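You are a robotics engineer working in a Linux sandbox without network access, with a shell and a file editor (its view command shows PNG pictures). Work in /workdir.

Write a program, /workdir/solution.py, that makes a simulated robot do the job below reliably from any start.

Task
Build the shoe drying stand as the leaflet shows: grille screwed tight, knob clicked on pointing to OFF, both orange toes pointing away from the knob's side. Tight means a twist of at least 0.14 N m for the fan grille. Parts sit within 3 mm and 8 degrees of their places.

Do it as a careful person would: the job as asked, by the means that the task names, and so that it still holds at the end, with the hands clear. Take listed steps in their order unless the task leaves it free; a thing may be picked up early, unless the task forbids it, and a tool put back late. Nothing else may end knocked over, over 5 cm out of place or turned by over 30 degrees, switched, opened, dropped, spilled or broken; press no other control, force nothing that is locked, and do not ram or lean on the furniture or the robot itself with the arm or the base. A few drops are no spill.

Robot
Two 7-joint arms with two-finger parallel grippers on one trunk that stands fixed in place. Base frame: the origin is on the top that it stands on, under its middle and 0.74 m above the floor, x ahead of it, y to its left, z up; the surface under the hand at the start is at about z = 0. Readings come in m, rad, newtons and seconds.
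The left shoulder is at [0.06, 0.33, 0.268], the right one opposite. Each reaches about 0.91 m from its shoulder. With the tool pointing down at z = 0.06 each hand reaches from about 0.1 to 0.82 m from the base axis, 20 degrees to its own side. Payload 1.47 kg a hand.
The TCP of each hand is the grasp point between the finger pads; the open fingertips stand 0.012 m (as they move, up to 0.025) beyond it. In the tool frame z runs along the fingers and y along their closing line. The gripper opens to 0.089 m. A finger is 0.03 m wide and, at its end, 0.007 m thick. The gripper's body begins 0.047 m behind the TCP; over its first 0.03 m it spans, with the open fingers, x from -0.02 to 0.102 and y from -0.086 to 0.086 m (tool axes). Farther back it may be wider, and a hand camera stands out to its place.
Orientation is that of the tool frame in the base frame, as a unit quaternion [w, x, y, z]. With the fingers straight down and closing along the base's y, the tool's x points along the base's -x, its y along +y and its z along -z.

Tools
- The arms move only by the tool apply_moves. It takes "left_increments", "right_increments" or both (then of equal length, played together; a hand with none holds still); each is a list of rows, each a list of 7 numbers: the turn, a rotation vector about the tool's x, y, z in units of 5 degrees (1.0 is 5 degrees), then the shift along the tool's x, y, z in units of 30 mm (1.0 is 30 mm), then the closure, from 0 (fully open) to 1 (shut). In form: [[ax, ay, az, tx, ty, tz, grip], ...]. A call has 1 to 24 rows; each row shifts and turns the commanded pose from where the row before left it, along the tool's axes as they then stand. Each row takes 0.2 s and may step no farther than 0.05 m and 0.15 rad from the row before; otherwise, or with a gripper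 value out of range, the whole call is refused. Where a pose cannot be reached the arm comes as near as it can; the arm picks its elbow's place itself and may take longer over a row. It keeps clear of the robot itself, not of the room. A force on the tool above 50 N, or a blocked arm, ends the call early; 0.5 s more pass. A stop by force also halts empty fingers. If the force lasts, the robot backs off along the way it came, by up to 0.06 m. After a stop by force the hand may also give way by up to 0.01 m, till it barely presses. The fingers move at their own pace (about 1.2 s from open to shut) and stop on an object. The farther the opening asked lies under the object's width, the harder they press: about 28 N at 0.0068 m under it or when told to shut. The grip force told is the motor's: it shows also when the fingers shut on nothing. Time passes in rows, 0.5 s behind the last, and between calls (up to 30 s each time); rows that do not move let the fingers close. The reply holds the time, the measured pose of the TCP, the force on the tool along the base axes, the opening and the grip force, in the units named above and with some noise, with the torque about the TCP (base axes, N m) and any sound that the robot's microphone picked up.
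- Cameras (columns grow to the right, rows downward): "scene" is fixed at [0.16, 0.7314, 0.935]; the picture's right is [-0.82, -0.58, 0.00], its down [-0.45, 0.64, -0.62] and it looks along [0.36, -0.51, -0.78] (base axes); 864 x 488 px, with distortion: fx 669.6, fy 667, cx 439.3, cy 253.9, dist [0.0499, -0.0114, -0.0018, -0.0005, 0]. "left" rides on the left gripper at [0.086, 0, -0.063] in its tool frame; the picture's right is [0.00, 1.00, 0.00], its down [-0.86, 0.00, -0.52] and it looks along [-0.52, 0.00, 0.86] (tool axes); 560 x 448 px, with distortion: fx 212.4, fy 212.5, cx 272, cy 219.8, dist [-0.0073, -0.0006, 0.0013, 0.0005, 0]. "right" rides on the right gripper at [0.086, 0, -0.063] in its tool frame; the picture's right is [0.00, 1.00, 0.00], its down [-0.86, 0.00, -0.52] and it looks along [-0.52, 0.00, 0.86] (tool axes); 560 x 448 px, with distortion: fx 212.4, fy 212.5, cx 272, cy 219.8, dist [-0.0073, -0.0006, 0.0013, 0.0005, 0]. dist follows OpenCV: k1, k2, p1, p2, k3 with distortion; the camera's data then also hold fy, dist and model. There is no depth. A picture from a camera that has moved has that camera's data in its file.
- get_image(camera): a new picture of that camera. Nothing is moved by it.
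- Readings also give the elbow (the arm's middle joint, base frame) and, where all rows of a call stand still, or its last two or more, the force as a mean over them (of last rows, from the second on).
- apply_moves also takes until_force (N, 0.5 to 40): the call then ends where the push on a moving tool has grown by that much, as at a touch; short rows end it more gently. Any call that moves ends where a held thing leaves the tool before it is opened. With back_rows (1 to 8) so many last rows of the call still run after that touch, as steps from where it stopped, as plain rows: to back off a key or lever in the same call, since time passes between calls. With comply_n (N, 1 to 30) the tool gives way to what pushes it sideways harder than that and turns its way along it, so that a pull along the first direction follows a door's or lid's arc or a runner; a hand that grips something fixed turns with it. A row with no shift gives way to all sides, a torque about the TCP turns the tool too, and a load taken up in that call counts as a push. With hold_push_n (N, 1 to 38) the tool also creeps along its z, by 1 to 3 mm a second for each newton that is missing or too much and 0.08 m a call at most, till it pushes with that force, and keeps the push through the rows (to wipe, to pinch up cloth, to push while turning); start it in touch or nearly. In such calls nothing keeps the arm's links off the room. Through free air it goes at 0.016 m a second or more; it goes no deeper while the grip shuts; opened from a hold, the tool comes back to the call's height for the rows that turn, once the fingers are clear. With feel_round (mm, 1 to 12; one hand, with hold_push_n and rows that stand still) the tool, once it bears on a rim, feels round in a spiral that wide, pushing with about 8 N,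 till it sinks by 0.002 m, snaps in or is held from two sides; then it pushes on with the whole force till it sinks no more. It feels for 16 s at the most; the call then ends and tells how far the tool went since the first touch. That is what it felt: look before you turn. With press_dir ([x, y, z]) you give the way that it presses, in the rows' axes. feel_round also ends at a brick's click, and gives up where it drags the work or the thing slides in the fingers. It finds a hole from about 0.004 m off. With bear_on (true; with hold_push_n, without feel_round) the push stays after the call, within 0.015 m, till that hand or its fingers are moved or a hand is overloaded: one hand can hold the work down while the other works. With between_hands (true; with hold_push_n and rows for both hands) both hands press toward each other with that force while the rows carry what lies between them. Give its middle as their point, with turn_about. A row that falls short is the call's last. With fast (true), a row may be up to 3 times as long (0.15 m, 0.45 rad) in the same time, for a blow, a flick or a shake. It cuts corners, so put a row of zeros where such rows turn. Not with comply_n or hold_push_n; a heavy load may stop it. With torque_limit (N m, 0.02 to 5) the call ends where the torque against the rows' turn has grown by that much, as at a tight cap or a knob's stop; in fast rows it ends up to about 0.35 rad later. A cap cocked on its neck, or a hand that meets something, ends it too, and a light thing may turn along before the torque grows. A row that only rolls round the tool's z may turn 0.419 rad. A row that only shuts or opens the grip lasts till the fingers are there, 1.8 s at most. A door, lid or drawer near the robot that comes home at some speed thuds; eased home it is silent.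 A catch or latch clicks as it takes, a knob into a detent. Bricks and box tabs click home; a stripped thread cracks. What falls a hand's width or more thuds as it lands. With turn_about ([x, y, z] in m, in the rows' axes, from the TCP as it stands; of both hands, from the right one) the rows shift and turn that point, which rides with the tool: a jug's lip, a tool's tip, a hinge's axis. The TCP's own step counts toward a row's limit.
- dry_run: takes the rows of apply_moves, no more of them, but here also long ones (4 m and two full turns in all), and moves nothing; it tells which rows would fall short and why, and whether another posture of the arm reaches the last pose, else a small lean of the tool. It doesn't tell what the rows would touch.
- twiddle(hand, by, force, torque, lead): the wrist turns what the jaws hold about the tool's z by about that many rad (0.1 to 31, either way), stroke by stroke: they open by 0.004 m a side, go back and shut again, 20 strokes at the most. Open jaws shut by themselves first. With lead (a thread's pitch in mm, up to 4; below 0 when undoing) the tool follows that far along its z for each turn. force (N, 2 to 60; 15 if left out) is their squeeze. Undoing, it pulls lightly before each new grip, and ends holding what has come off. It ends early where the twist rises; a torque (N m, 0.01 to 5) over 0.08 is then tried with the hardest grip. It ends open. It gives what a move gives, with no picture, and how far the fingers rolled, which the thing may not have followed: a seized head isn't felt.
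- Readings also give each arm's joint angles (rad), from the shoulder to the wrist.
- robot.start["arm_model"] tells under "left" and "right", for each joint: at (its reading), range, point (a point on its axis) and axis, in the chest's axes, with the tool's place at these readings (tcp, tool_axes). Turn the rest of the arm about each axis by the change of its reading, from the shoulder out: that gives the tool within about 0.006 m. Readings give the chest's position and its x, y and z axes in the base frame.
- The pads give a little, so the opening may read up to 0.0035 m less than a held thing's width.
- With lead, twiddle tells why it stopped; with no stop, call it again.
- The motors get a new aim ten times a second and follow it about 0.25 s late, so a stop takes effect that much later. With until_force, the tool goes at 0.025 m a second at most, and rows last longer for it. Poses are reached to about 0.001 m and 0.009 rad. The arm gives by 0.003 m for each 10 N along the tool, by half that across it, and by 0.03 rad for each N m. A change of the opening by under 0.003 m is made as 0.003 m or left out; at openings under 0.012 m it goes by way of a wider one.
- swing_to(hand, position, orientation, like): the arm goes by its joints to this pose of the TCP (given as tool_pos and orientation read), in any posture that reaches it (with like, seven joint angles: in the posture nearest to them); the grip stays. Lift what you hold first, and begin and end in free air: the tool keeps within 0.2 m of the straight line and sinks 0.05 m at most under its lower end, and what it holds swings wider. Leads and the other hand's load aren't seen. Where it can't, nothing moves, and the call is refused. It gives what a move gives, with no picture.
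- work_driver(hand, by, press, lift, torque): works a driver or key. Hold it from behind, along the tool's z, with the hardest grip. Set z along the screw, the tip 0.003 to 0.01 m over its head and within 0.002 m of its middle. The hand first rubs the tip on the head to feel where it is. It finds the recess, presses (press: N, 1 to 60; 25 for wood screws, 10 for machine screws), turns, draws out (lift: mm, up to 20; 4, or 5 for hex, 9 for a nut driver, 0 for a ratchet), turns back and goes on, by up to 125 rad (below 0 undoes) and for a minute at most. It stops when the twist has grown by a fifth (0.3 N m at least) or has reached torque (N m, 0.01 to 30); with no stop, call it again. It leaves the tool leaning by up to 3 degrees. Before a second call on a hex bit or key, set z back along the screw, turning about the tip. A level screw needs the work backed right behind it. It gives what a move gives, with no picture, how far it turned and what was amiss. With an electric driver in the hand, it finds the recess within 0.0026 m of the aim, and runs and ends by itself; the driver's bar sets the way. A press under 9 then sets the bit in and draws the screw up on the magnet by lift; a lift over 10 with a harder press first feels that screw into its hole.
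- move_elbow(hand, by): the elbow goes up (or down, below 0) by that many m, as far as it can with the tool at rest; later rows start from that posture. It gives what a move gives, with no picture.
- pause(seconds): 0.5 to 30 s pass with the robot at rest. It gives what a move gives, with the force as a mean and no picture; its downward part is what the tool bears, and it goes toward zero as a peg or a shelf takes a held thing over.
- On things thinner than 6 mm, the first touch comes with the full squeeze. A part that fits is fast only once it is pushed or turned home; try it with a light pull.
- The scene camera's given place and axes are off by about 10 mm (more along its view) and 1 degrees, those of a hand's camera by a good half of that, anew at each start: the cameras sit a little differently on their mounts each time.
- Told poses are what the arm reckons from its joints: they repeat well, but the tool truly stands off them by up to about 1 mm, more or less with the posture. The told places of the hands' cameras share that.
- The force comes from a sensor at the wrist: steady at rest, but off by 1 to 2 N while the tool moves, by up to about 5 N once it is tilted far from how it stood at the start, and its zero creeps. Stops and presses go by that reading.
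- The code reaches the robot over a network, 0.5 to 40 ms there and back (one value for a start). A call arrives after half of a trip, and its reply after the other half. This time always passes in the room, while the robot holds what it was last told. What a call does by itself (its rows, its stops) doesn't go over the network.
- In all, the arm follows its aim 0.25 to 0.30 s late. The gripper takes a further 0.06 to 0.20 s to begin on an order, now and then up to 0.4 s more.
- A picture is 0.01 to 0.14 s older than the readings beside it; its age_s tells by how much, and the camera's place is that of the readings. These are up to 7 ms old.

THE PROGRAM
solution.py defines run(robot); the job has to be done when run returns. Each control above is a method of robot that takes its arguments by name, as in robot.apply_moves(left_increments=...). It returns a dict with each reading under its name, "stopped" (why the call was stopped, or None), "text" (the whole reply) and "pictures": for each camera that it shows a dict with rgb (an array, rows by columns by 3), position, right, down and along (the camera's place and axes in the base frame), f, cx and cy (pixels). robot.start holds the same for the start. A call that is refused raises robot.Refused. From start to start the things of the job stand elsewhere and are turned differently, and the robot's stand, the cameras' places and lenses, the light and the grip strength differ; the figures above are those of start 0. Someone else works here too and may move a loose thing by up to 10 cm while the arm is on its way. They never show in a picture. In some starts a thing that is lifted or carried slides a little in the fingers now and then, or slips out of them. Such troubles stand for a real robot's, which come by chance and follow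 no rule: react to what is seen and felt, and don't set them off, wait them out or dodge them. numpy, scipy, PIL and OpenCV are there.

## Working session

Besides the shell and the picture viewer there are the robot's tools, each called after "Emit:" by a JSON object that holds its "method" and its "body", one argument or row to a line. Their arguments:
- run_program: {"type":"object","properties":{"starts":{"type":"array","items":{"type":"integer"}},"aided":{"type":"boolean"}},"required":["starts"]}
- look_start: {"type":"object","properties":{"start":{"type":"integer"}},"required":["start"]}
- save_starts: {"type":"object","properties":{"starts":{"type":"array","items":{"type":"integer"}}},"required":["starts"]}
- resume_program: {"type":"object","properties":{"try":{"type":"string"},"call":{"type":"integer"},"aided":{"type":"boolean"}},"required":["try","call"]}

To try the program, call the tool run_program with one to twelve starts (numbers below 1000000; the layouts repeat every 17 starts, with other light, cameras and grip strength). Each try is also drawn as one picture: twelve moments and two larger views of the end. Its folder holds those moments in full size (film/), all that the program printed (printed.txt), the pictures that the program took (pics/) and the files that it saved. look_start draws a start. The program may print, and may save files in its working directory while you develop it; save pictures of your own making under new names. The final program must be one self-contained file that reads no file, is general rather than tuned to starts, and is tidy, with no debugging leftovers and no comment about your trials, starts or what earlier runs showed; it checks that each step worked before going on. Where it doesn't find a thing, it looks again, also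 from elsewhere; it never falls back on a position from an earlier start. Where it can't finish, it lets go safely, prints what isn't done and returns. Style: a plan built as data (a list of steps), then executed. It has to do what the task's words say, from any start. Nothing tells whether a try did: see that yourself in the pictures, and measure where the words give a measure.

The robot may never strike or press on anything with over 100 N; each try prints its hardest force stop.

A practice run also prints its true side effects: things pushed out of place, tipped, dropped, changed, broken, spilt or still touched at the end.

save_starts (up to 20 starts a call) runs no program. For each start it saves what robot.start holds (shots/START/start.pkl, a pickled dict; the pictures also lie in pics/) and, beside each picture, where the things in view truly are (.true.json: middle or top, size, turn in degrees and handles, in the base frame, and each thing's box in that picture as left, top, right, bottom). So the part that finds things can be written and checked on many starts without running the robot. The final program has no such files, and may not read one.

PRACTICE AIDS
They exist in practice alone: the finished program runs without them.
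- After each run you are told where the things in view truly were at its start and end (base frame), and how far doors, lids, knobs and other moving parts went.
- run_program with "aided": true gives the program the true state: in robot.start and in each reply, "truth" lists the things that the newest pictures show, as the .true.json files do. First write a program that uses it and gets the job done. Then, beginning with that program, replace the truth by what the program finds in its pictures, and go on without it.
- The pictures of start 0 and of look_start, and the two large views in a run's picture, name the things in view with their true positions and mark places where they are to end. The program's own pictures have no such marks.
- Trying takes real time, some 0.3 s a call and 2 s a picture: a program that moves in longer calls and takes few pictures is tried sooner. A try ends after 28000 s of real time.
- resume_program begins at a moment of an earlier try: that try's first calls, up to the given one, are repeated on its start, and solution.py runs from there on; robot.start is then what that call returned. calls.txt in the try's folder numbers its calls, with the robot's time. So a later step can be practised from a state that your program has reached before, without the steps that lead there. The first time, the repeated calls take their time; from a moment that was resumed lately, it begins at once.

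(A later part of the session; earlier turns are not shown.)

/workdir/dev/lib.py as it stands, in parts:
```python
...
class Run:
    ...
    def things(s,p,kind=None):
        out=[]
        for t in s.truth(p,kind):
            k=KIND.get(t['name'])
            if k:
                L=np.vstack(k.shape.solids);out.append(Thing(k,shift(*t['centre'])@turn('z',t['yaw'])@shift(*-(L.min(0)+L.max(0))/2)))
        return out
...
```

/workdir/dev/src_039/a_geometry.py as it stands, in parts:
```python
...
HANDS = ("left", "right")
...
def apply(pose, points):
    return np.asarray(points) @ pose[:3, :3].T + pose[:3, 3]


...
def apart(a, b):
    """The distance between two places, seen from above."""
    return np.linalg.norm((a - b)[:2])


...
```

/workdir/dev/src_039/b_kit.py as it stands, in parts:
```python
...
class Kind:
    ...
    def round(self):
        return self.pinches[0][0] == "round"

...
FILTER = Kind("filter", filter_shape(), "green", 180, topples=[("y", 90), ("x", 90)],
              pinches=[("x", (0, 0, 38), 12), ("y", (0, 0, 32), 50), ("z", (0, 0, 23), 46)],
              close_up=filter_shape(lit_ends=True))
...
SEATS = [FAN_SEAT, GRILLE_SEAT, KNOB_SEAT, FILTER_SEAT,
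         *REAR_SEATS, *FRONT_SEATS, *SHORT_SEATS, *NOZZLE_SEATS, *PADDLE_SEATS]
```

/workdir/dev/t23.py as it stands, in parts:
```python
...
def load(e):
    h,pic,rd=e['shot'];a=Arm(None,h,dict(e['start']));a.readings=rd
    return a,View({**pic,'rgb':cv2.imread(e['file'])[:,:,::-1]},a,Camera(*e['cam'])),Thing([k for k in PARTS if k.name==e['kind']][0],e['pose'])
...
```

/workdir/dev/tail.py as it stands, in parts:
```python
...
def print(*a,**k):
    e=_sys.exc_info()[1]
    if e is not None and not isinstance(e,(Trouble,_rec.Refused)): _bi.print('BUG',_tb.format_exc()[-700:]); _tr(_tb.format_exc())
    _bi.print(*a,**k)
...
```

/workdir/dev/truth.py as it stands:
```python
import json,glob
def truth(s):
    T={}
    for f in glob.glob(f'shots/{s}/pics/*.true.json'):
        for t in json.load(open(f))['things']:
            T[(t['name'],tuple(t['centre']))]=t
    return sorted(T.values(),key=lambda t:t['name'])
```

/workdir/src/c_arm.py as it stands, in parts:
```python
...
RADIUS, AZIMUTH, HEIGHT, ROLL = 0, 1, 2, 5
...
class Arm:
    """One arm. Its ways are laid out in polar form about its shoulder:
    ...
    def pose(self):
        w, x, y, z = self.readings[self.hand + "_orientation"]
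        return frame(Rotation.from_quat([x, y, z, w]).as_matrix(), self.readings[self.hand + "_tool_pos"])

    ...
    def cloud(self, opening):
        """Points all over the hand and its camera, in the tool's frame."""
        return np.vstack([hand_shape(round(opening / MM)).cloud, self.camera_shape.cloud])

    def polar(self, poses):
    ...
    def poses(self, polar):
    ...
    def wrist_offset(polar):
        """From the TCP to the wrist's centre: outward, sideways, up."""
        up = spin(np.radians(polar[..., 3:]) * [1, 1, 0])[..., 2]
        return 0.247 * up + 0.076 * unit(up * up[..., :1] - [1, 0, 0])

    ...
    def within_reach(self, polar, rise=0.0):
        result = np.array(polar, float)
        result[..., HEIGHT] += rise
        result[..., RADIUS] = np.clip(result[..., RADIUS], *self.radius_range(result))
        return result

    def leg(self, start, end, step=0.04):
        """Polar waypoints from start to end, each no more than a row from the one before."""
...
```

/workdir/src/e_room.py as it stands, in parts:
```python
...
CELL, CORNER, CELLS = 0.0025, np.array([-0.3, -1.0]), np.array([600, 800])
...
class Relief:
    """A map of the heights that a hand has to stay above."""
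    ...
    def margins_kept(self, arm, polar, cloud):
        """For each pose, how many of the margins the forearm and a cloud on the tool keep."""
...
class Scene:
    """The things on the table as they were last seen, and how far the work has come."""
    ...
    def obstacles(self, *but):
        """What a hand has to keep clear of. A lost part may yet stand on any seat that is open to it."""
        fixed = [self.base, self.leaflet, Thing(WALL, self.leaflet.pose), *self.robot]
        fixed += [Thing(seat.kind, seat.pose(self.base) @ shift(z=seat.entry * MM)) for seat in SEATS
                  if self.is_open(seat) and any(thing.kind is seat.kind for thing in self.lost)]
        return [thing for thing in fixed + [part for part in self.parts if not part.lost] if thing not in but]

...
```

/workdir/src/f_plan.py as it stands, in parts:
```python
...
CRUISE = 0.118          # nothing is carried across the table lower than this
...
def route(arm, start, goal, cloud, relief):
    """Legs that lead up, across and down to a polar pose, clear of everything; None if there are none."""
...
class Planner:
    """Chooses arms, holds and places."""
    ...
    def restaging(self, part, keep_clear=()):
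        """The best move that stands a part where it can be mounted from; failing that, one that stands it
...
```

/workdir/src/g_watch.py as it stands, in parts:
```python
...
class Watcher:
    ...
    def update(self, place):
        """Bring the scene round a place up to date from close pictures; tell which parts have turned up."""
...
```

```bash
cd /workdir/dev; cat > t31.py <<'E'
from lib import *
rows=[]
for f in sorted(glob.glob('/workdir/runs/*/rec.pkl')):
    try: s,L=pickle.load(open(f,'rb'))
    except Exception: continue
    A={h:Arm(None,h,dict(s)) for h in HANDS}
    for i,(n,k,r) in enumerate(L):
        if n!='apply_moves' or isinstance(r,str): continue
        h='left' if 'left_increments' in k else 'right';a=A[h];a.readings.update(r)
        if len(k[h+'_increments'])==1 and not any(k[h+'_increments'][0][:6]) and a.pose[2,3]<.1:
            p=a.here;o,c,u=a.wrist_offset(p)
            rows.append([p[0]+o,c,p[2]+u-a.shoulder[2],p[0],p[3],p[4],*a.joints,int(f.split('/')[-2][:3]),int(f.split('start')[-1].split('/')[0]),i+1])
R=np.array(rows);R=R[np.argsort(R[:,0])]
print(len(R))
lean=np.hypot(R[:,4],R[:,5])
print(R[(R[:,0]<.3)&(lean>10)])
print(R[(R[:,0]<.2)&(lean<10)][::6])
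E
python t31.py | cut -c1-170 | head -150
```

```text
3768
[[  0.14  -0.1    0.01 ...  22.     7.    47.  ]
 [  0.14  -0.1    0.   ...  23.     7.   118.  ]
 [  0.14  -0.1    0.   ...  18.     7.    47.  ]
 ...
 [  0.3   -0.01  -0.03 ...  44.    67.   198.  ]
 [  0.3   -0.    -0.   ...  23.     7.   277.  ]
 [  0.3    0.12  -0.01 ...  22.     3.    74.  ]]
[[  0.14   0.     0.06   0.22  -0.15  -0.21   0.43  -0.69   0.21   3.08   0.19   0.75  -0.43  43.   136.   316.  ]
 [  0.16   0.     0.06   0.23  -0.     0.    -0.03  -0.65  -0.5    3.02  -0.43   0.76   0.7   18.     7.   264.  ]
 [  0.16   0.     0.03   0.24  -0.09  -0.07   0.39  -0.46   0.29   3.05   0.25   0.55   1.01  44.   139.   332.  ]
 [  0.16  -0.     0.08   0.24   0.02   0.16   0.4   -0.65   0.26   3.     0.22   0.79   1.    44.   139.   329.  ]
 [  0.17   0.     0.01   0.24  -0.1   -0.05   0.73  -0.32   0.53   3.04   0.41   0.41  -0.46  43.   136.    86.  ]
 [  0.17  -0.01  -0.01   0.28   3.15  -9.47   0.64  -0.23  -0.46   3.04  -0.18   0.15  -0.27  32.   119.   465.  ]
 [  0.17   0.     0.04   0.24  -0.31   0.36   0.75  -0.52   0.48   3.01   0.41   0.65  -0.47  43.   136.    83.  ]
 [  0.17  -0.     0.04   0.24   0.11  -0.01   0.07  -0.44  -0.07   3.03  -0.06   0.55  -0.17  18.     3.   469.  ]
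 [  0.18  -0.     0.05   0.26   0.02  -0.11   0.65  -0.45  -0.06   2.98  -0.04   0.61  -0.84  26.    12.   679.  ]
 [  0.18   0.     0.05   0.26  -0.11  -0.02  -0.15  -0.64   0.92   2.93   0.74   0.78  -1.4   21.    12.   492.  ]
 [  0.19  -0.     0.05   0.26   0.01   0.16   0.31  -0.4   -0.27   2.95  -0.19   0.59  -1.35  44.   139.   154.  ]
 [  0.19  -0.     0.01   0.27   0.25  -0.07  -0.17  -0.22   0.3    2.97   0.18   0.39  -1.86  24.     3.   110.  ]
 [  0.2    0.     0.06   0.27  -0.34  -0.23  -1.09  -0.64   0.96   2.87   0.74   0.83  -0.27  23.     3.    45.  ]
 [  0.2   -0.     0.03   0.27   0.23   0.    -1.19  -0.48   1.12   2.89   0.78   0.63  -0.26  24.     3.    48.  ]
 [  0.2   -0.     0.03   0.27   0.19   0.26  -1.27  -0.57   1.22   2.87   0.89   0.7   -0.07  19.     3.    64.  ]]
```

```bash
cd /workdir/dev; cat >> t31.py <<'E'
np.set_printoptions(threshold=100000)
S=R[(R[:,0]<.32)&(lean>10)&(R[:,13]>=24)]
seen=set()
for r in S:
    key=(r[13],r[14],round(r[3],2),round(r[5]/5))
    if key in seen: continue
    seen.add(key);print('X',' '.join(f'{x:.2f}' for x in r[:4]),' '.join(f'{x:.0f}' for x in r[4:6]),'|',' '.join(f'{x:.1f}' for x in r[6:13]),'|',*r[13:].astype(int))
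E
python t31.py | grep ^X | head -110
```

```text
X 0.14 0.00 -0.18 0.39 -1 -60 | 1.5 0.9 -0.3 2.8 0.0 -1.6 0.3 | 30 120 376
X 0.14 -0.04 -0.13 0.39 20 -57 | 1.3 -0.0 0.0 2.9 -2.5 0.8 2.9 | 24 3 900
X 0.14 0.04 -0.16 0.39 -20 -57 | 1.6 1.0 -0.7 2.9 0.5 -1.1 0.9 | 26 15 374
X 0.14 0.04 -0.09 0.35 -14 -37 | -0.1 -0.0 0.2 2.8 2.4 0.4 -2.8 | 24 9 319
X 0.15 -0.09 0.04 0.13 20 22 | -1.4 -0.6 0.6 3.0 0.5 1.2 0.0 | 29 109 50
X 0.15 0.04 -0.17 0.39 -21 -56 | 1.3 0.2 0.1 2.8 -2.5 0.9 3.0 | 30 120 531
X 0.15 0.04 -0.04 0.36 -14 -37 | 0.0 -0.2 0.1 2.8 2.1 0.3 -2.3 | 24 9 316
X 0.15 0.04 0.07 0.15 -10 18 | -1.4 0.9 2.3 3.0 -0.6 1.3 0.2 | 29 109 73
X 0.15 0.04 0.07 0.15 -10 17 | 0.8 -0.7 0.4 3.0 0.1 1.1 -0.5 | 30 126 89
X 0.15 -0.05 -0.15 0.39 25 -55 | 2.5 -1.6 -2.0 2.9 0.3 -0.8 -2.0 | 26 11 416
X 0.15 -0.02 -0.15 0.40 13 -59 | 0.5 0.8 0.5 2.8 0.4 -1.6 -0.2 | 32 116 687
X 0.15 -0.16 -0.09 0.33 52 -30 | 0.2 0.1 -0.5 2.7 1.4 1.1 -2.8 | 44 139 211
X 0.15 0.03 -0.13 0.40 -14 -58 | 1.0 0.6 0.4 2.9 0.5 -1.4 -0.0 | 30 120 566
X 0.16 -0.01 -0.14 0.41 5 -60 | 2.1 -0.9 -2.4 2.9 -0.0 -1.4 -0.7 | 30 120 492
X 0.16 0.04 -0.17 0.40 -20 -57 | 2.5 -1.2 -2.3 2.9 -0.3 -1.0 -1.3 | 30 125 346
X 0.16 -0.02 -0.13 0.41 9 -59 | -0.5 -0.0 0.8 2.8 2.8 0.7 -3.0 | 44 67 731
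X 0.16 0.14 -0.13 0.35 -48 -35 | -0.7 -1.0 1.9 2.8 -0.4 0.2 2.2 | 32 110 353
X 0.16 -0.01 -0.13 0.41 8 -60 | 1.5 -0.0 -0.8 2.8 -2.9 0.7 3.0 | 24 8 421
X 0.16 0.01 -0.13 0.41 -4 -60 | 1.5 0.6 -0.3 2.9 0.1 -1.4 0.3 | 32 119 298
X 0.16 -0.01 -0.13 0.41 8 -59 | -0.6 -1.0 1.8 2.8 3.1 0.6 -1.9 | 26 14 459
X 0.16 -0.08 0.01 0.13 17 25 | -1.3 -0.4 0.7 3.0 0.5 1.0 -0.0 | 29 109 53
X 0.16 -0.00 -0.16 0.41 1 -59 | -0.1 -1.6 2.1 2.8 3.1 0.9 -1.2 | 24 5 207
X 0.16 0.12 -0.11 0.37 -43 -42 | 0.7 0.1 -0.1 2.8 1.7 1.0 -2.8 | 44 137 251
X 0.16 -0.01 -0.14 0.42 5 -60 | 1.1 0.6 -0.2 2.9 -0.2 -1.4 0.1 | 30 122 290
X 0.17 -0.07 0.04 0.18 15 13 | -0.0 -0.4 -0.1 3.0 0.2 0.9 0.4 | 30 126 108
X 0.17 -0.07 0.05 0.13 15 26 | -0.8 -0.5 0.0 3.0 0.2 1.2 0.2 | 30 126 52
X 0.17 -0.07 0.04 0.18 14 14 | -0.0 -0.4 -0.1 3.0 0.2 0.9 0.5 | 29 109 95
X 0.17 -0.04 -0.05 0.38 13 -38 | 0.2 -0.1 0.5 2.7 2.3 0.3 -2.5 | 32 113 170
X 0.17 0.00 -0.12 0.41 -1 -50 | 1.6 0.6 -0.5 2.9 -0.1 -1.2 0.3 | 30 120 167
X 0.17 0.00 -0.17 0.42 -0 -57 | 0.6 0.8 0.5 2.8 0.1 -1.4 -0.3 | 24 3 939
X 0.17 0.03 -0.08 0.38 -10 -39 | 0.2 0.5 0.9 2.9 0.8 -1.0 -0.3 | 26 14 143
X 0.17 -0.03 -0.17 0.42 16 -58 | 2.7 -1.1 -2.3 2.8 -0.3 -1.1 -1.1 | 24 10 317
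X 0.17 0.07 -0.10 0.38 -24 -37 | 0.8 -1.0 -1.8 2.9 0.5 -0.5 -1.7 | 30 119 246
X 0.17 -0.02 -0.17 0.42 11 -59 | -0.3 0.8 0.2 2.8 0.3 -1.5 0.1 | 30 119 196
X 0.17 0.01 -0.01 0.36 -4 -30 | 0.3 -0.2 0.6 3.0 0.3 -0.2 0.0 | 43 132 189
X 0.18 -0.00 -0.18 0.43 2 -60 | 1.4 0.9 -0.4 2.7 -0.1 -1.5 0.3 | 30 122 756
X 0.18 -0.00 -0.12 0.42 0 -49 | 1.4 0.5 -0.3 2.9 -0.1 -1.1 0.2 | 30 122 507
X 0.18 0.02 -0.01 0.37 -7 -30 | -1.0 -0.3 1.1 2.9 -0.9 -0.3 1.1 | 26 13 136
X 0.18 0.05 -0.06 0.36 -14 -26 | 0.4 0.0 0.4 2.7 -1.9 0.2 -0.8 | 30 122 282
X 0.18 0.01 -0.01 0.37 -2 -30 | -0.0 -0.2 0.5 3.0 -0.4 -0.2 0.4 | 29 115 177
X 0.18 0.02 -0.03 0.37 -7 -29 | -1.3 -0.4 1.4 2.9 -0.7 -0.4 1.0 | 26 16 125
X 0.18 -0.01 -0.09 0.40 3 -40 | 3.1 -0.7 -2.0 2.9 0.5 -0.9 -0.8 | 44 139 507
X 0.18 -0.02 -0.17 0.43 13 -58 | 0.3 1.0 0.7 2.7 0.4 -1.6 -0.4 | 30 125 622
X 0.18 0.00 -0.14 0.44 -3 -60 | 0.9 0.6 0.0 2.8 -0.1 -1.3 -0.0 | 30 124 377
X 0.19 0.06 0.00 0.35 -18 -24 | 0.5 -0.2 0.3 2.9 -1.2 0.3 -1.4 | 30 122 279
X 0.19 0.00 -0.16 0.44 -3 -60 | 3.1 -1.2 -2.1 2.8 0.1 -1.4 -1.1 | 44 141 696
X 0.19 0.00 -0.12 0.44 -2 -57 | 1.5 0.6 -0.6 2.8 -0.2 -1.3 0.3 | 24 5 355
X 0.19 0.00 -0.12 0.44 -2 -58 | 3.1 -1.0 -2.1 2.8 0.2 -1.3 -0.9 | 24 5 442
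X 0.19 -0.01 0.02 0.35 1 -20 | 0.4 -0.3 0.1 3.0 0.3 0.1 -0.3 | 44 138 105
X 0.19 0.00 -0.18 0.44 -2 -60 | 1.4 0.9 -0.6 2.7 0.0 -1.4 0.5 | 27 16 238
X 0.19 -0.01 0.02 0.35 2 -20 | 0.5 -0.3 -0.1 3.0 0.1 0.1 -0.2 | 30 121 73
X 0.19 -0.00 -0.05 0.41 1 -40 | 3.0 -0.3 -1.9 2.9 0.4 -0.6 -0.5 | 29 108 100
X 0.19 -0.00 -0.05 0.41 1 -40 | 0.6 0.1 0.5 3.0 0.1 -0.6 -0.1 | 38 127 144
X 0.19 -0.02 -0.01 0.35 5 -20 | 1.0 -0.1 -0.0 2.9 1.0 0.0 -1.1 | 38 129 126
X 0.19 0.01 -0.14 0.43 -4 -51 | 1.7 0.9 -0.8 2.8 -0.1 -1.2 0.6 | 27 16 508
X 0.19 0.09 -0.02 0.35 -23 -20 | 0.0 -0.1 0.6 2.8 1.3 0.5 -2.2 | 29 108 145
X 0.19 -0.00 -0.14 0.43 2 -50 | 1.6 0.8 -0.7 2.8 -0.3 -1.2 0.5 | 30 121 414
X 0.20 0.05 -0.00 0.33 -14 -14 | 0.3 -0.2 0.5 2.9 -0.8 0.2 1.6 | 24 10 108
X 0.20 0.03 -0.18 0.44 -14 -58 | 0.3 0.3 0.6 2.7 -2.7 0.9 2.9 | 30 123 551
X 0.20 -0.00 -0.18 0.45 3 -60 | 0.4 0.9 -0.5 2.7 -0.1 -1.4 0.4 | 44 139 240
X 0.20 -0.00 -0.02 0.36 1 -23 | 1.0 -0.0 0.3 2.9 0.5 -0.1 -0.3 | 38 130 299
X 0.20 0.05 0.00 0.33 -13 -13 | 0.2 -0.2 0.6 2.9 -0.6 0.2 1.4 | 29 112 127
X 0.20 0.01 -0.19 0.46 -7 -61 | 0.6 0.3 0.3 2.7 -2.9 0.9 3.1 | 30 121 272
X 0.20 -0.01 -0.12 0.45 4 -55 | 1.3 0.6 -0.4 2.8 -0.2 -1.2 0.2 | 29 115 199
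X 0.20 0.08 -0.04 0.36 -22 -20 | 0.7 0.0 0.1 2.7 -1.5 0.4 -0.9 | 44 140 475
X 0.20 -0.00 -0.12 0.44 2 -50 | -0.4 0.5 -0.0 2.8 0.1 -1.0 0.0 | 30 119 167
X 0.21 -0.09 -0.10 0.43 36 -48 | 0.4 0.1 -0.7 2.7 2.0 0.9 -2.7 | 44 137 219
X 0.21 -0.04 -0.08 0.44 16 -48 | -0.6 -0.6 1.6 2.7 2.3 0.8 -2.2 | 27 16 405
X 0.21 -0.01 -0.12 0.45 3 -50 | -0.5 0.5 0.1 2.8 0.1 -1.0 -0.0 | 30 119 218
X 0.21 -0.02 -0.17 0.46 12 -59 | 2.8 -1.2 -2.2 2.7 -0.1 -1.1 -1.1 | 44 138 199
X 0.21 0.00 -0.05 0.43 -0 -40 | 0.6 0.2 0.5 2.9 0.1 -0.6 -0.1 | 32 110 142
X 0.21 0.11 -0.07 0.38 -31 -25 | 0.3 0.1 -0.5 2.7 1.6 0.7 -2.5 | 32 119 346
X 0.21 -0.00 -0.05 0.43 0 -40 | 0.6 0.2 0.5 2.9 0.1 -0.6 -0.1 | 31 110 154
X 0.21 0.00 -0.05 0.43 -1 -40 | 0.5 0.2 0.6 2.9 0.2 -0.6 -0.2 | 29 110 178
X 0.21 -0.02 -0.18 0.46 10 -59 | -1.4 -1.1 2.3 2.7 0.1 -1.2 0.9 | 30 125 316
X 0.21 0.01 0.04 0.33 -2 -10 | 0.7 -0.3 0.1 2.9 -0.1 0.4 0.3 | 29 108 121
X 0.21 0.01 -0.19 0.47 -3 -60 | -1.4 -1.1 2.4 2.7 0.0 -1.3 0.8 | 44 138 237
X 0.21 0.02 0.03 0.37 -5 -20 | -0.3 -0.2 0.6 2.9 0.2 0.1 0.1 | 32 113 148
X 0.21 -0.01 -0.15 0.46 3 -53 | 2.5 -0.8 -2.0 2.6 -2.9 0.6 2.0 | 44 140 483
X 0.21 -0.01 -0.18 0.47 5 -60 | -1.0 -0.7 2.1 2.6 3.0 0.9 -2.5 | 27 16 287
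X 0.21 -0.01 -0.19 0.47 3 -60 | 1.6 1.0 -0.7 2.6 -0.1 -1.4 0.6 | 44 141 568
X 0.22 -0.02 -0.14 0.47 11 -59 | -1.4 -0.9 2.2 2.8 0.1 -1.1 0.8 | 30 125 313
X 0.22 -0.01 -0.18 0.47 5 -60 | -1.0 1.0 0.6 2.6 0.2 -1.4 -0.5 | 30 119 267
X 0.22 -0.01 -0.17 0.47 4 -60 | -0.6 0.3 0.2 2.6 -3.0 0.8 3.1 | 44 67 468
X 0.22 0.00 -0.18 0.47 -2 -60 | -0.1 0.8 -0.0 2.7 -0.1 -1.3 -0.0 | 44 140 238
X 0.22 -0.01 -0.14 0.47 4 -60 | -0.8 -0.5 1.9 2.6 2.9 0.8 -2.5 | 31 110 439
X 0.22 -0.00 -0.18 0.47 3 -60 | 0.0 0.8 -0.1 2.6 -0.1 -1.3 0.0 | 43 135 648
X 0.22 0.02 -0.13 0.46 -7 -50 | 3.0 -0.9 -2.2 2.7 0.2 -1.0 -0.9 | 27 16 810
X 0.23 -0.01 -0.14 0.46 5 -49 | 0.4 0.6 0.4 2.7 0.3 -1.1 -0.2 | 26 12 603
X 0.23 -0.02 -0.11 0.46 9 -49 | 2.2 -0.7 -2.2 2.8 0.1 -0.9 -0.7 | 29 108 317
X 0.23 -0.01 -0.15 0.48 6 -60 | 0.9 1.3 -1.1 2.6 -0.3 -1.5 1.1 | 26 13 176
X 0.23 -0.01 -0.14 0.48 3 -56 | 3.1 -1.2 -2.1 2.7 0.2 -1.2 -1.1 | 32 113 742
X 0.23 -0.01 0.02 0.35 2 -10 | 0.4 -0.1 -0.2 2.8 -0.2 0.3 0.4 | 31 110 130
X 0.23 -0.01 -0.18 0.48 7 -60 | 0.7 1.0 -0.7 2.6 0.1 -1.2 0.7 | 44 140 266
X 0.23 0.00 -0.19 0.49 -3 -60 | 2.2 -1.1 -2.3 2.6 0.0 -1.3 -0.8 | 30 123 160
X 0.23 0.00 -0.14 0.48 -2 -56 | 0.6 0.8 -0.7 2.7 -0.2 -1.2 0.5 | 30 123 240
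X 0.24 0.00 -0.13 0.47 -2 -50 | 1.6 0.7 -0.7 2.7 -0.3 -1.1 0.5 | 30 124 465
X 0.24 0.01 -0.14 0.47 -5 -50 | 1.2 0.6 -0.4 2.7 -0.3 -1.1 0.2 | 26 14 586
X 0.24 -0.12 -0.03 0.33 30 -3 | -0.4 -0.5 1.8 2.7 -0.1 0.5 -1.2 | 24 5 347
X 0.24 0.00 -0.18 0.49 -1 -60 | -0.6 1.0 0.7 2.6 0.1 -1.3 -0.6 | 30 125 443
X 0.24 -0.00 -0.05 0.46 0 -40 | 1.8 0.3 -0.9 2.7 -0.5 -0.6 0.5 | 38 40 121
X 0.24 -0.00 -0.05 0.46 0 -40 | 1.6 0.3 -0.7 2.8 -0.3 -0.6 0.3 | 34 40 121
X 0.24 -0.00 -0.05 0.46 0 -40 | 1.8 0.3 -0.9 2.7 -0.5 -0.6 0.5 | 30 125 121
X 0.25 -0.01 0.01 0.37 2 -10 | 0.6 -0.1 0.1 2.8 -0.1 0.3 0.4 | 26 16 149
X 0.25 -0.01 0.04 0.37 2 -10 | 0.8 -0.2 0.1 2.8 0.1 0.4 -0.3 | 30 125 103
X 0.25 -0.01 0.04 0.37 2 -10 | 0.5 -0.2 0.3 2.7 0.2 0.4 -0.4 | 34 40 103
X 0.25 -0.01 -0.15 0.50 5 -60 | 0.9 1.3 -1.1 2.5 -0.3 -1.4 1.1 | 43 132 211
X 0.25 0.01 0.05 0.37 -2 -10 | 0.4 -0.2 -0.2 2.7 -0.2 0.4 0.4 | 29 113 144
X 0.25 -0.01 -0.13 0.51 4 -60 | 1.6 0.8 -0.8 2.6 -0.3 -1.2 0.6 | 30 124 319
X 0.25 0.01 0.04 0.37 -2 -10 | 0.2 -0.1 0.0 2.7 -0.1 0.4 0.3 | 31 113 144
```

```bash
cd /workdir; cat > solution.py <<'E'
import numpy as np
from scipy.spatial.transform import Rotation as R
def run(robot):
    print(robot.start['right_joint angles'], robot.start['right_tool_pos'])
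    for r,az,z,roll in [(.46,10,.38,90),(.46,10,.38,-90),(.4,55,.38,0),(.3,55,.38,0),(.5,55,.36,0),(.4,30,.38,0),(.3,10,.38,0),(.3,-30,.38,0),(.46,10,.33,0),(.4,55,.33,0),(.46,10,.28,0),(.4,55,.28,0)]:
        p=[.06+r*np.cos(np.radians(az)),-.33+r*np.sin(np.radians(az)),z]
        q=np.roll((R.from_euler('z',az+roll,degrees=True)*R.from_euler('x',180,degrees=True)).as_quat(),1)
        try:
            o=robot.swing_to(hand='right',position=p,orientation=q.tolist(),like=[float(np.radians(az)),0,0,1.7,0,1.5,float(-np.radians(roll))])
            print('OK',r,az,z,roll,o['right_joint angles'],o['text'][-300:]);break
        except robot.Refused as e: print(r,az,z,roll,e)
E
```

```text
(no output)
```

Emit:
{"method": "resume_program", "body": {
  "try": "044_start139",
  "call": 513
}}

```text
start 139: the program ran to its end; ended at 1022 s after 12 calls; force stops 0; side effects: sd duct3 is still touched; picture: runs/045_start139/film.png
truly, at the start (base frame, m): drying stand base middle [0.49, 0.05, 0.039], turned -90.0 degrees; long air duct middle [0.66, -0.021, 0.048], turned -147.0 degrees; long air duct middle [0.471, -0.164, 0.048], turned -87.0 degrees; long air duct middle [0.351, 0.2, 0.048], turned 124.0 degrees; long air duct middle [0.346, -0.033, 0.048], turned 80.0 degrees; short air duct middle [0.305, 0.325, 0.036], turned -13.0 degrees; shoe nozzle middle [0.222, 0.135, 0.029], turned -157.0 degrees; glove paddle middle [0.551, 0.44, 0.04], turned -171.0 degrees; short air duct middle [0.467, -0.25, 0.036], turned 173.0 degrees; shoe nozzle middle [0.72, -0.14, 0.029], turned -26.0 degrees; glove paddle middle [0.617, -0.131, 0.04], turned -151.0 degrees; fan wheel middle [0.326, 0.397, 0.017], turned -64.0 degrees; odor filter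 middle [0.256, -0.195, 0.023], turned 58.0 degrees; fan grille middle [0.445, 0.356, 0.011], turned 115.0 degrees; timer knob middle [0.324, -0.307, 0.009], turned 16.0 degrees
truly, at the end (base frame, m): drying stand base middle [0.49, 0.05, 0.039], turned -90.0 degrees; long air duct middle [0.449, -0.08, 0.1], turned 180.0 degrees; long air duct middle [0.536, 0.112, 0.1], turned 0.0 degrees; long air duct middle [0.449, 0.18, 0.1], turned 90.0 degrees; long air duct middle [0.295, 0.018, 0.353], turned 65.0 degrees; short air duct middle [0.305, 0.325, 0.036], turned -13.0 degrees; shoe nozzle middle [0.222, 0.135, 0.029], turned -157.0 degrees; glove paddle middle [0.551, 0.44, 0.04], turned -171.0 degrees; short air duct middle [0.467, -0.25, 0.036], turned 173.0 degrees; shoe nozzle middle [0.72, -0.14, 0.029], turned -26.0 degrees; glove paddle middle [0.617, -0.131, 0.04], turned -151.0 degrees; fan wheel middle [0.457, 0.05, 0.069], turned -167.0 degrees; odor filter middle [0.454, 0.122, 0.076], turned 90.0 degrees; fan grille middle [0.458, 0.05, 0.082], turned 54.0 degrees; timer knob middle [0.444, -0.02, 0.061], turned -91.0 degrees
[2.793, -0.543, -1.19, 1.669, 2.433, -1.4, -2.583] [0.2834, -0.0003, 0.3804]
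0.46 10 0.38 90 it found no way there; nothing moved
0.46 10 0.38 -90 it found no way there; nothing moved
0.4 55 0.38 0 it found no way there; nothing moved
0.3 55 0.38 0 it found no way there; nothing moved
0.5 55 0.36 0 it found no way there; nothing moved
0.4 30 0.38 0 it found no way there; nothing moved
0.3 10 0.38 0 it found no way there; nothing moved
0.3 -30 0.38 0 it found no way there; nothing moved
0.46 10 0.33 0 it found no way there; nothing moved
0.4 55 0.33 0 it found no way there; nothing moved
0.46 10 0.28 0 it found no way there; nothing moved
0.4 55 0.28 0 it found no way there; nothing moved
```

```bash
cd /workdir; cat dev/inject.py; cat src/e_room.py
```

```text
# practice only: open the fingers somewhere on the way
import os as _os
_rng=None; _left=[DROPS]
_follow=Arm.follow; _carry=Builder.carry; _plan={}
def _carry2(s,move):
    global _rng
    if _rng is None: _rng=np.random.default_rng(int(abs(s.scene.base.pose[0,3])*1e6)+SEED)
    _plan.clear()
    if move.seat and _left[0]>0 and _rng.random()<CHANCE and (KINDS is None or move.seat.kind.name in KINDS):
        _plan.update(b=s,arm=move.hold.arm,near=_rng.uniform(*NEAR),skip=_rng.integers(0,3),move=move)
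    try: return _carry(s,move)
    finally: _plan.clear()
def _follow2(s,waypoints,**o):
    if _plan and _plan['arm'] is s and len(waypoints)>2 and np.ptp(s.poses(waypoints)[:,:2,3],axis=0).max()>.03:
        P=s.poses(waypoints); k=np.flatnonzero(beside(_plan['b'].scene.base.pose,P[:,:3,3])<=max(_plan['near'],0))
        if len(k):
            k=min(k[0]+(_plan['skip'] if _plan['near']<=0 else 0),len(P)-1,20); rows=s.rows(list(P[:k+1])); w=_plan['move'].hold.width
            c=float(1-(w+.008)/FULL_OPENING)
            for r in rows[-2:]: r[6]=c
            s.play(rows+[[0.]*6+[c]]); s.stand(1); _left[0]-=1
            _tr('### DROP',_plan['move'].seat.name,'at',apply(inverse(_plan['b'].scene.base.pose),s.pose[:3,3]).round(3)); print('drop',_plan['move'].seat.name,end=': '); _plan.clear()
            raise Trouble('injected')
    return _follow(s,waypoints,**o)
Builder.carry=_carry2; Arm.follow=_follow2
_update=Watcher.update; _U=[]
def _update2(s,place):
    sc=s.scene; before=[(t.kind.name,t.pose,t.lost) for t in sc.things]; seated=[(SEATS.index(k),sc.things.index(p)) for k,p in sc.seated.items()]
    res=_update(s,place)
    _U.append(dict(before=before,seated=seated,after=[(t.pose,t.lost) for t in sc.things],pics=list(range(_rec.pics-3,_rec.pics+1)),table=np.packbits(sc.table)))
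    _pk.dump(_U,open('updates.pkl','wb'))
    for t,(n,p,l) in zip(sc.things,before):
        if t.lost: _tr(f'   U{len(_U)-1} still lost',n)
        elif l or gap(p,t.pose)[0]>.004: _tr(f'   U{len(_U)-1} found',n,'in base',apply(inverse(sc.base.pose),t.middle).round(3),'tilt',round(np.degrees(np.arccos(np.clip(t.pose[2,2],-1,1)))),_err(t))
    return res
Watcher.update=_update2


# ---------------------------------------------------------------- what stands where

CELL, CORNER, CELLS = 0.0025, np.array([-0.3, -1.0]), np.array([600, 800])
MARGINS = np.array([0.003, 0.006, 0.010, 0.015, 0.022])


def cell_of(points):
    cells = ((points[..., :2] - CORNER) / CELL).round().astype(int).clip(0, CELLS - 1)
    return cells[..., 0], cells[..., 1]


@functools.lru_cache(maxsize=200)
def heights_of(kind, pose):
    """The patch of the map that a thing covers, and its heights there, widened by each of the margins."""
    pose = np.reshape(pose, (4, 4))
    points = apply(pose, kind.shape.points)
    patch = tuple(map(slice, cell_of(points.min(0) - 0.03), cell_of(points.max(0) + 0.03)))
    i, j = np.mgrid[patch]
    eyes = np.c_[CORNER + np.c_[i.ravel(), j.ravel()] * CELL, np.ones(i.size)]
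    depths = kind.shape.hits(apply(inverse(pose), eyes), -pose[2, :3]).min(0, initial=2)
    heights = (1 - depths).reshape(i.shape).astype(np.float32)
    distances = np.hypot(*np.ogrid[-10:11, -10:11]) * CELL
    return patch, np.dstack([cv2.dilate(heights, (distances < margin + CELL / 4).astype(np.uint8)) + float(margin)
                             for margin in MARGINS])


class Relief:
    """A map of the heights that a hand has to stay above."""

    def __init__(self, things):
        self.heights = np.full((*CELLS, len(MARGINS)), 0.002, np.float32)
        for thing in things:
            patch, heights = heights_of(thing.kind, tuple(thing.pose.ravel()))
            np.maximum(self.heights[patch], heights, out=self.heights[patch])

    def margins_kept(self, arm, polar, cloud):
        """For each pose, how many of the margins the forearm and a cloud on the tool keep."""
        result = []
        for part in np.array_split(polar, len(polar) // 100 + 1):
            tools = arm.poses(part)
            points = np.hstack([cloud @ tools[:, :3, :3].swapaxes(1, 2) + tools[:, None, :3, 3], arm.forearm(part)])
            result.append((points[..., 2:] > self.heights[cell_of(points)]).all(1).sum(1))
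        return np.concatenate(result)


class Scene:
    """The things on the table as they were last seen, and how far the work has come."""

    def __init__(self, arms):
        self.base, self.leaflet = Thing(BASE, shift(z=-1), lost=True), Thing(LEAFLET, shift(z=-1), lost=True)
        self.parts = [Thing(kind, shift(z=-1), lost=True) for kind, count in PARTS.items() for _ in range(count)]
        self.robot = [Thing(COLUMN, np.eye(4))] + [Thing(COLUMN, shift(*arm.shoulder[:2])) for arm in arms]
        self.seated, self.fastened = {}, set()
        self.table = None

    @property
    def things(self):
        return [self.base, self.leaflet, *self.parts]

    @property
    def lost(self):
        return [thing for thing in self.things if thing.lost]

    @property
    def loose(self):
        return [part for part in self.parts if not part.lost and part not in self.seated.values()]

    def known(self, *but):
        return [thing for thing in self.things if not thing.lost and thing not in but]

    def is_open(self, seat):
        return seat not in self.seated and (seat.on is None or seat.on in self.seated)

    def obstacles(self, *but):
        """What a hand has to keep clear of. A lost part may yet stand on any seat that is open to it."""
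        fixed = [self.base, self.leaflet, Thing(WALL, self.leaflet.pose), *self.robot]
        fixed += [Thing(seat.kind, seat.pose(self.base) @ shift(z=seat.entry * MM)) for seat in SEATS
                  if self.is_open(seat) and any(thing.kind is seat.kind for thing in self.lost)]
        return [thing for thing in fixed + [part for part in self.parts if not part.lost] if thing not in but]

    def assembly(self):
        """The base and what is seated on it, each just where it belongs."""
        return [Thing(BASE, self.base.pose)] + [
            Thing(seat.kind, seat.pose(self.base) @ shift(z=0 if seat in self.fastened else seat.proud * MM))
            for seat in self.seated]

    def move(self, thing, pose):
        """Note a new pose; what is seated goes along with the base."""
        if thing is self.base:
            for part in self.seated.values():
                part.pose = pose @ inverse(thing.pose) @ part.pose
        thing.pose, thing.lost = pose, False

    def unseat(self, seat):
        """Note that a part, and all that is stacked on it, has to be mounted anew."""
        del self.seated[seat]
        self.fastened.discard(seat)
        for other in [other for other in self.seated if other.on is seat]:
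            self.unseat(other)

    def map_table(self, views):
        """Note where there is table: between the things, and wherever its colour shows."""
        seen = Volume(views, self.known(), (CORNER, CORNER + CELLS * CELL), 4 * CELL).layer(0, "table")
        self.table = (cv2.resize(seen.astype(np.float32), CELLS[::-1]) > 0.8).astype(np.uint8)
        feet = np.vstack([apply(thing.pose, thing.kind.shape.points) for thing in self.known(self.leaflet)])
        among = cv2.fillConvexPoly(np.zeros_like(self.table), cv2.convexHull(np.column_stack(cell_of(feet)[::-1])), 1)
        beyond = cv2.distanceTransform(1 - among, cv2.DIST_L2, 5) * CELL
        self.table = (ndimage.binary_fill_holes(self.table | (beyond < 0.02)) & (beyond < 0.25)).astype(np.uint8)
```

```bash
cd /workdir/dev; cat > t32.py <<'E'
from lib import *
R=Run('044_start140');U=pickle.load(open(R.d+'/updates.pkl','rb'))[-1]
rd=dict(R.start)
arms=[Arm(None,h,rd) for h in HANDS]
for n,k,r in R.L[:603]:
    if isinstance(r,dict): rd.update(r)
sc=Scene(arms);P=Planner(arms,sc)
for t,(p,l) in zip(sc.things,U['after']): t.pose,t.lost=p,l
sc.seated={SEATS[a]:sc.things[b] for a,b in U['seated']};sc.table=np.unpackbits(U['table']).reshape(CELLS)
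f=[p for p in sc.parts if p.kind is FILTER][0]
m=P.restaging(f);h=m.hold;a=h.arm
print(a.hand,a.polar(h.tool),h.hover,a.here,a.opening,h.opening,a.polar(m.tool))
for nm,rel in ('all',Relief(sc.obstacles())),('but',Relief(sc.obstacles(f))):
  for op in (a.opening,h.opening):
    print(nm,op,rel.margins_kept(a,np.array([h.hover]),a.cloud(op)),route(a,a.here,h.hover,a.cloud(op),rel) is not None)
rel=Relief(sc.obstacles())
print(rel.margins_kept(a,a.leg(h.hover,a.within_reach(h.hover,.2),.01),a.cloud(h.opening)))
print(rel.margins_kept(a,a.leg(a.polar(h.tool),h.hover,.01),a.cloud(h.opening)))
print([(t.kind.name,t.middle) for t in sc.things if apart(t.middle,f.middle)<.2])
E
python t32.py
```

```text
left [   0.7   -63.54    0.03   29.09   -7.32 -104.13] [   0.7   -63.54    0.06   29.09   -7.32 -104.13] [  0.46  -9.94   0.38  -0.25   0.05 -85.9 ] 0.0496 0.064 [  0.48 -51.1    0.04  55.98  21.6  111.1 ]
all 0.0496 [4] False
all 0.064 [4] False
but 0.0496 [4] False
but 0.064 [4] False
[4 4 4 4 4 4 4 4 4 4 4 4 4 4 4 4 4 4 4 4 4]
[2 2 4 4]
[('filter', array([ 0.39, -0.29,  0.01])), ('knob', array([ 0.53, -0.22,  0.06])), ('long duct', array([ 0.42, -0.17,  0.05])), ('short duct', array([ 0.47, -0.36,  0.04]))]
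```

```bash
cd /workdir/dev; cat >> t32.py <<'E'
arm=a;start=a.here;goal=h.hover;cloud=a.cloud(a.opening);relief=rel
ends = np.array([start, goal])
at_ends = relief.margins_kept(arm, ends, cloud).clip(max=2)
level = np.array([1, 0.007, 0, 0.002, 0.002, 0.002])
lowest = np.array([apply(pose, cloud)[:, 2].min() for pose in arm.poses(ends)])
least = (ends[:, HEIGHT] + np.maximum(CRUISE - lowest, 0)).max()
heights = np.arange(least, max(least, 0.42) + 0.01, 0.03)
for lean, height, inward in itertools.product((1,0), heights[:1], (1, 0.6)):
    up, over = arm.within_reach(ends, height - ends[:, HEIGHT])
    drawn_in = arm.within_reach(np.array([up, over]) * [inward, 1, 1, lean, lean, 1])
    legs = [arm.leg(a, b) for a, b in itertools.pairwise([start, up, *drawn_in, over, goal]) if abs(a - b) @ level + abs(a - b)[HEIGHT] > 0.002] or [goal[None]]
    way = np.vstack(legs)
    needs = (at_ends + abs(way[:, None] - ends) @ level // 0.03).min(1).clip(max=4)
    k=relief.margins_kept(arm, way, cloud)
    print(lean,height,inward,k,needs.astype(int),way[k<needs])
print(sc.leaflet.pose[:3,3],[(t.kind.name,t.middle) for t in sc.robot])
E
python t32.py | tail -n +9; grep -n "COLUMN" ../src/b_kit.py
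```

```text
1 0.3797 1 [5 5 5 5 5 5 5 5 5 5 5 5 5 0 0 0 1 2 2 3 4 4 4] [3 4 4 4 4 4 4 4 4 4 4 4 4 3 3 3 3 2 2 2 2 2 2] [[   0.65  -63.54    0.38   29.09   -7.32 -104.13]
 [   0.65  -63.54    0.34   29.09   -7.32 -104.13]
 [   0.66  -63.54    0.31   29.09   -7.32 -104.13]
 [   0.66  -63.54    0.27   29.09   -7.32 -104.13]]
1 0.3797 0.6 [5 5 5 5 5 5 5 5 5 5 5 5 5 0 0 0 0 0 0 0 2 0 0 0 0 1 2 2 3 4 4 4] [3 4 4 4 4 4 4 4 4 4 4 4 4 4 4 4 4 4 4 4 4 4 3 3 3 3 2 2 2 2 2 2] [[   0.37  -53.69    0.38   23.7    -5.97 -100.78]
 [   0.38  -58.6     0.38   26.39   -6.64 -102.45]
 [   0.39  -63.54    0.38   29.09   -7.32 -104.13]
 [   0.43  -63.54    0.38   29.09   -7.32 -104.13]
 [   0.46  -63.54    0.38   29.09   -7.32 -104.13]
 [   0.5   -63.54    0.38   29.09   -7.32 -104.13]
 [   0.54  -63.54    0.38   29.09   -7.32 -104.13]
 [   0.58  -63.54    0.38   29.09   -7.32 -104.13]
 [   0.61  -63.54    0.38   29.09   -7.32 -104.13]
 [   0.65  -63.54    0.38   29.09   -7.32 -104.13]
 [   0.65  -63.54    0.34   29.09   -7.32 -104.13]
 [   0.66  -63.54    0.31   29.09   -7.32 -104.13]
 [   0.66  -63.54    0.27   29.09   -7.32 -104.13]]
0 0.3797 1 [5 5 5 5 5 5 5 5 5 5 5 5 5 5 5 5 4 0 0 0 1 2 2 3 4 4 4] [3 4 4 4 4 4 4 4 4 4 4 4 4 4 4 4 4 3 3 3 3 2 2 2 2 2 2] [[   0.65  -63.54    0.38   29.09   -7.32 -104.13]
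 [   0.65  -63.54    0.34   29.09   -7.32 -104.13]
 [   0.66  -63.54    0.31   29.09   -7.32 -104.13]
 [   0.66  -63.54    0.27   29.09   -7.32 -104.13]]
0 0.3797 0.6 [5 5 5 5 5 5 5 5 5 5 5 5 5 5 5 5 5 5 5 5 4 3 0 0 0 1 2 2 3 4 4 4] [3 4 4 4 4 4 4 4 4 4 4 4 4 4 4 4 4 4 4 4 4 4 3 3 3 3 2 2 2 2 2 2] [[   0.61  -63.54    0.38   24.94   -6.28 -104.13]
 [   0.65  -63.54    0.38   29.09   -7.32 -104.13]
 [   0.65  -63.54    0.34   29.09   -7.32 -104.13]
 [   0.66  -63.54    0.31   29.09   -7.32 -104.13]
 [   0.66  -63.54    0.27   29.09   -7.32 -104.13]]
[0.81 0.28 0.  ] [('column of the robot', array([0.  , 0.  , 0.45])), ('column of the robot', array([0.06, 0.33, 0.45])), ('column of the robot', array([ 0.06, -0.33,  0.45]))]
175:COLUMN = Kind("column of the robot", Shape([drum(65, 0, 900, steps=16)]))
```

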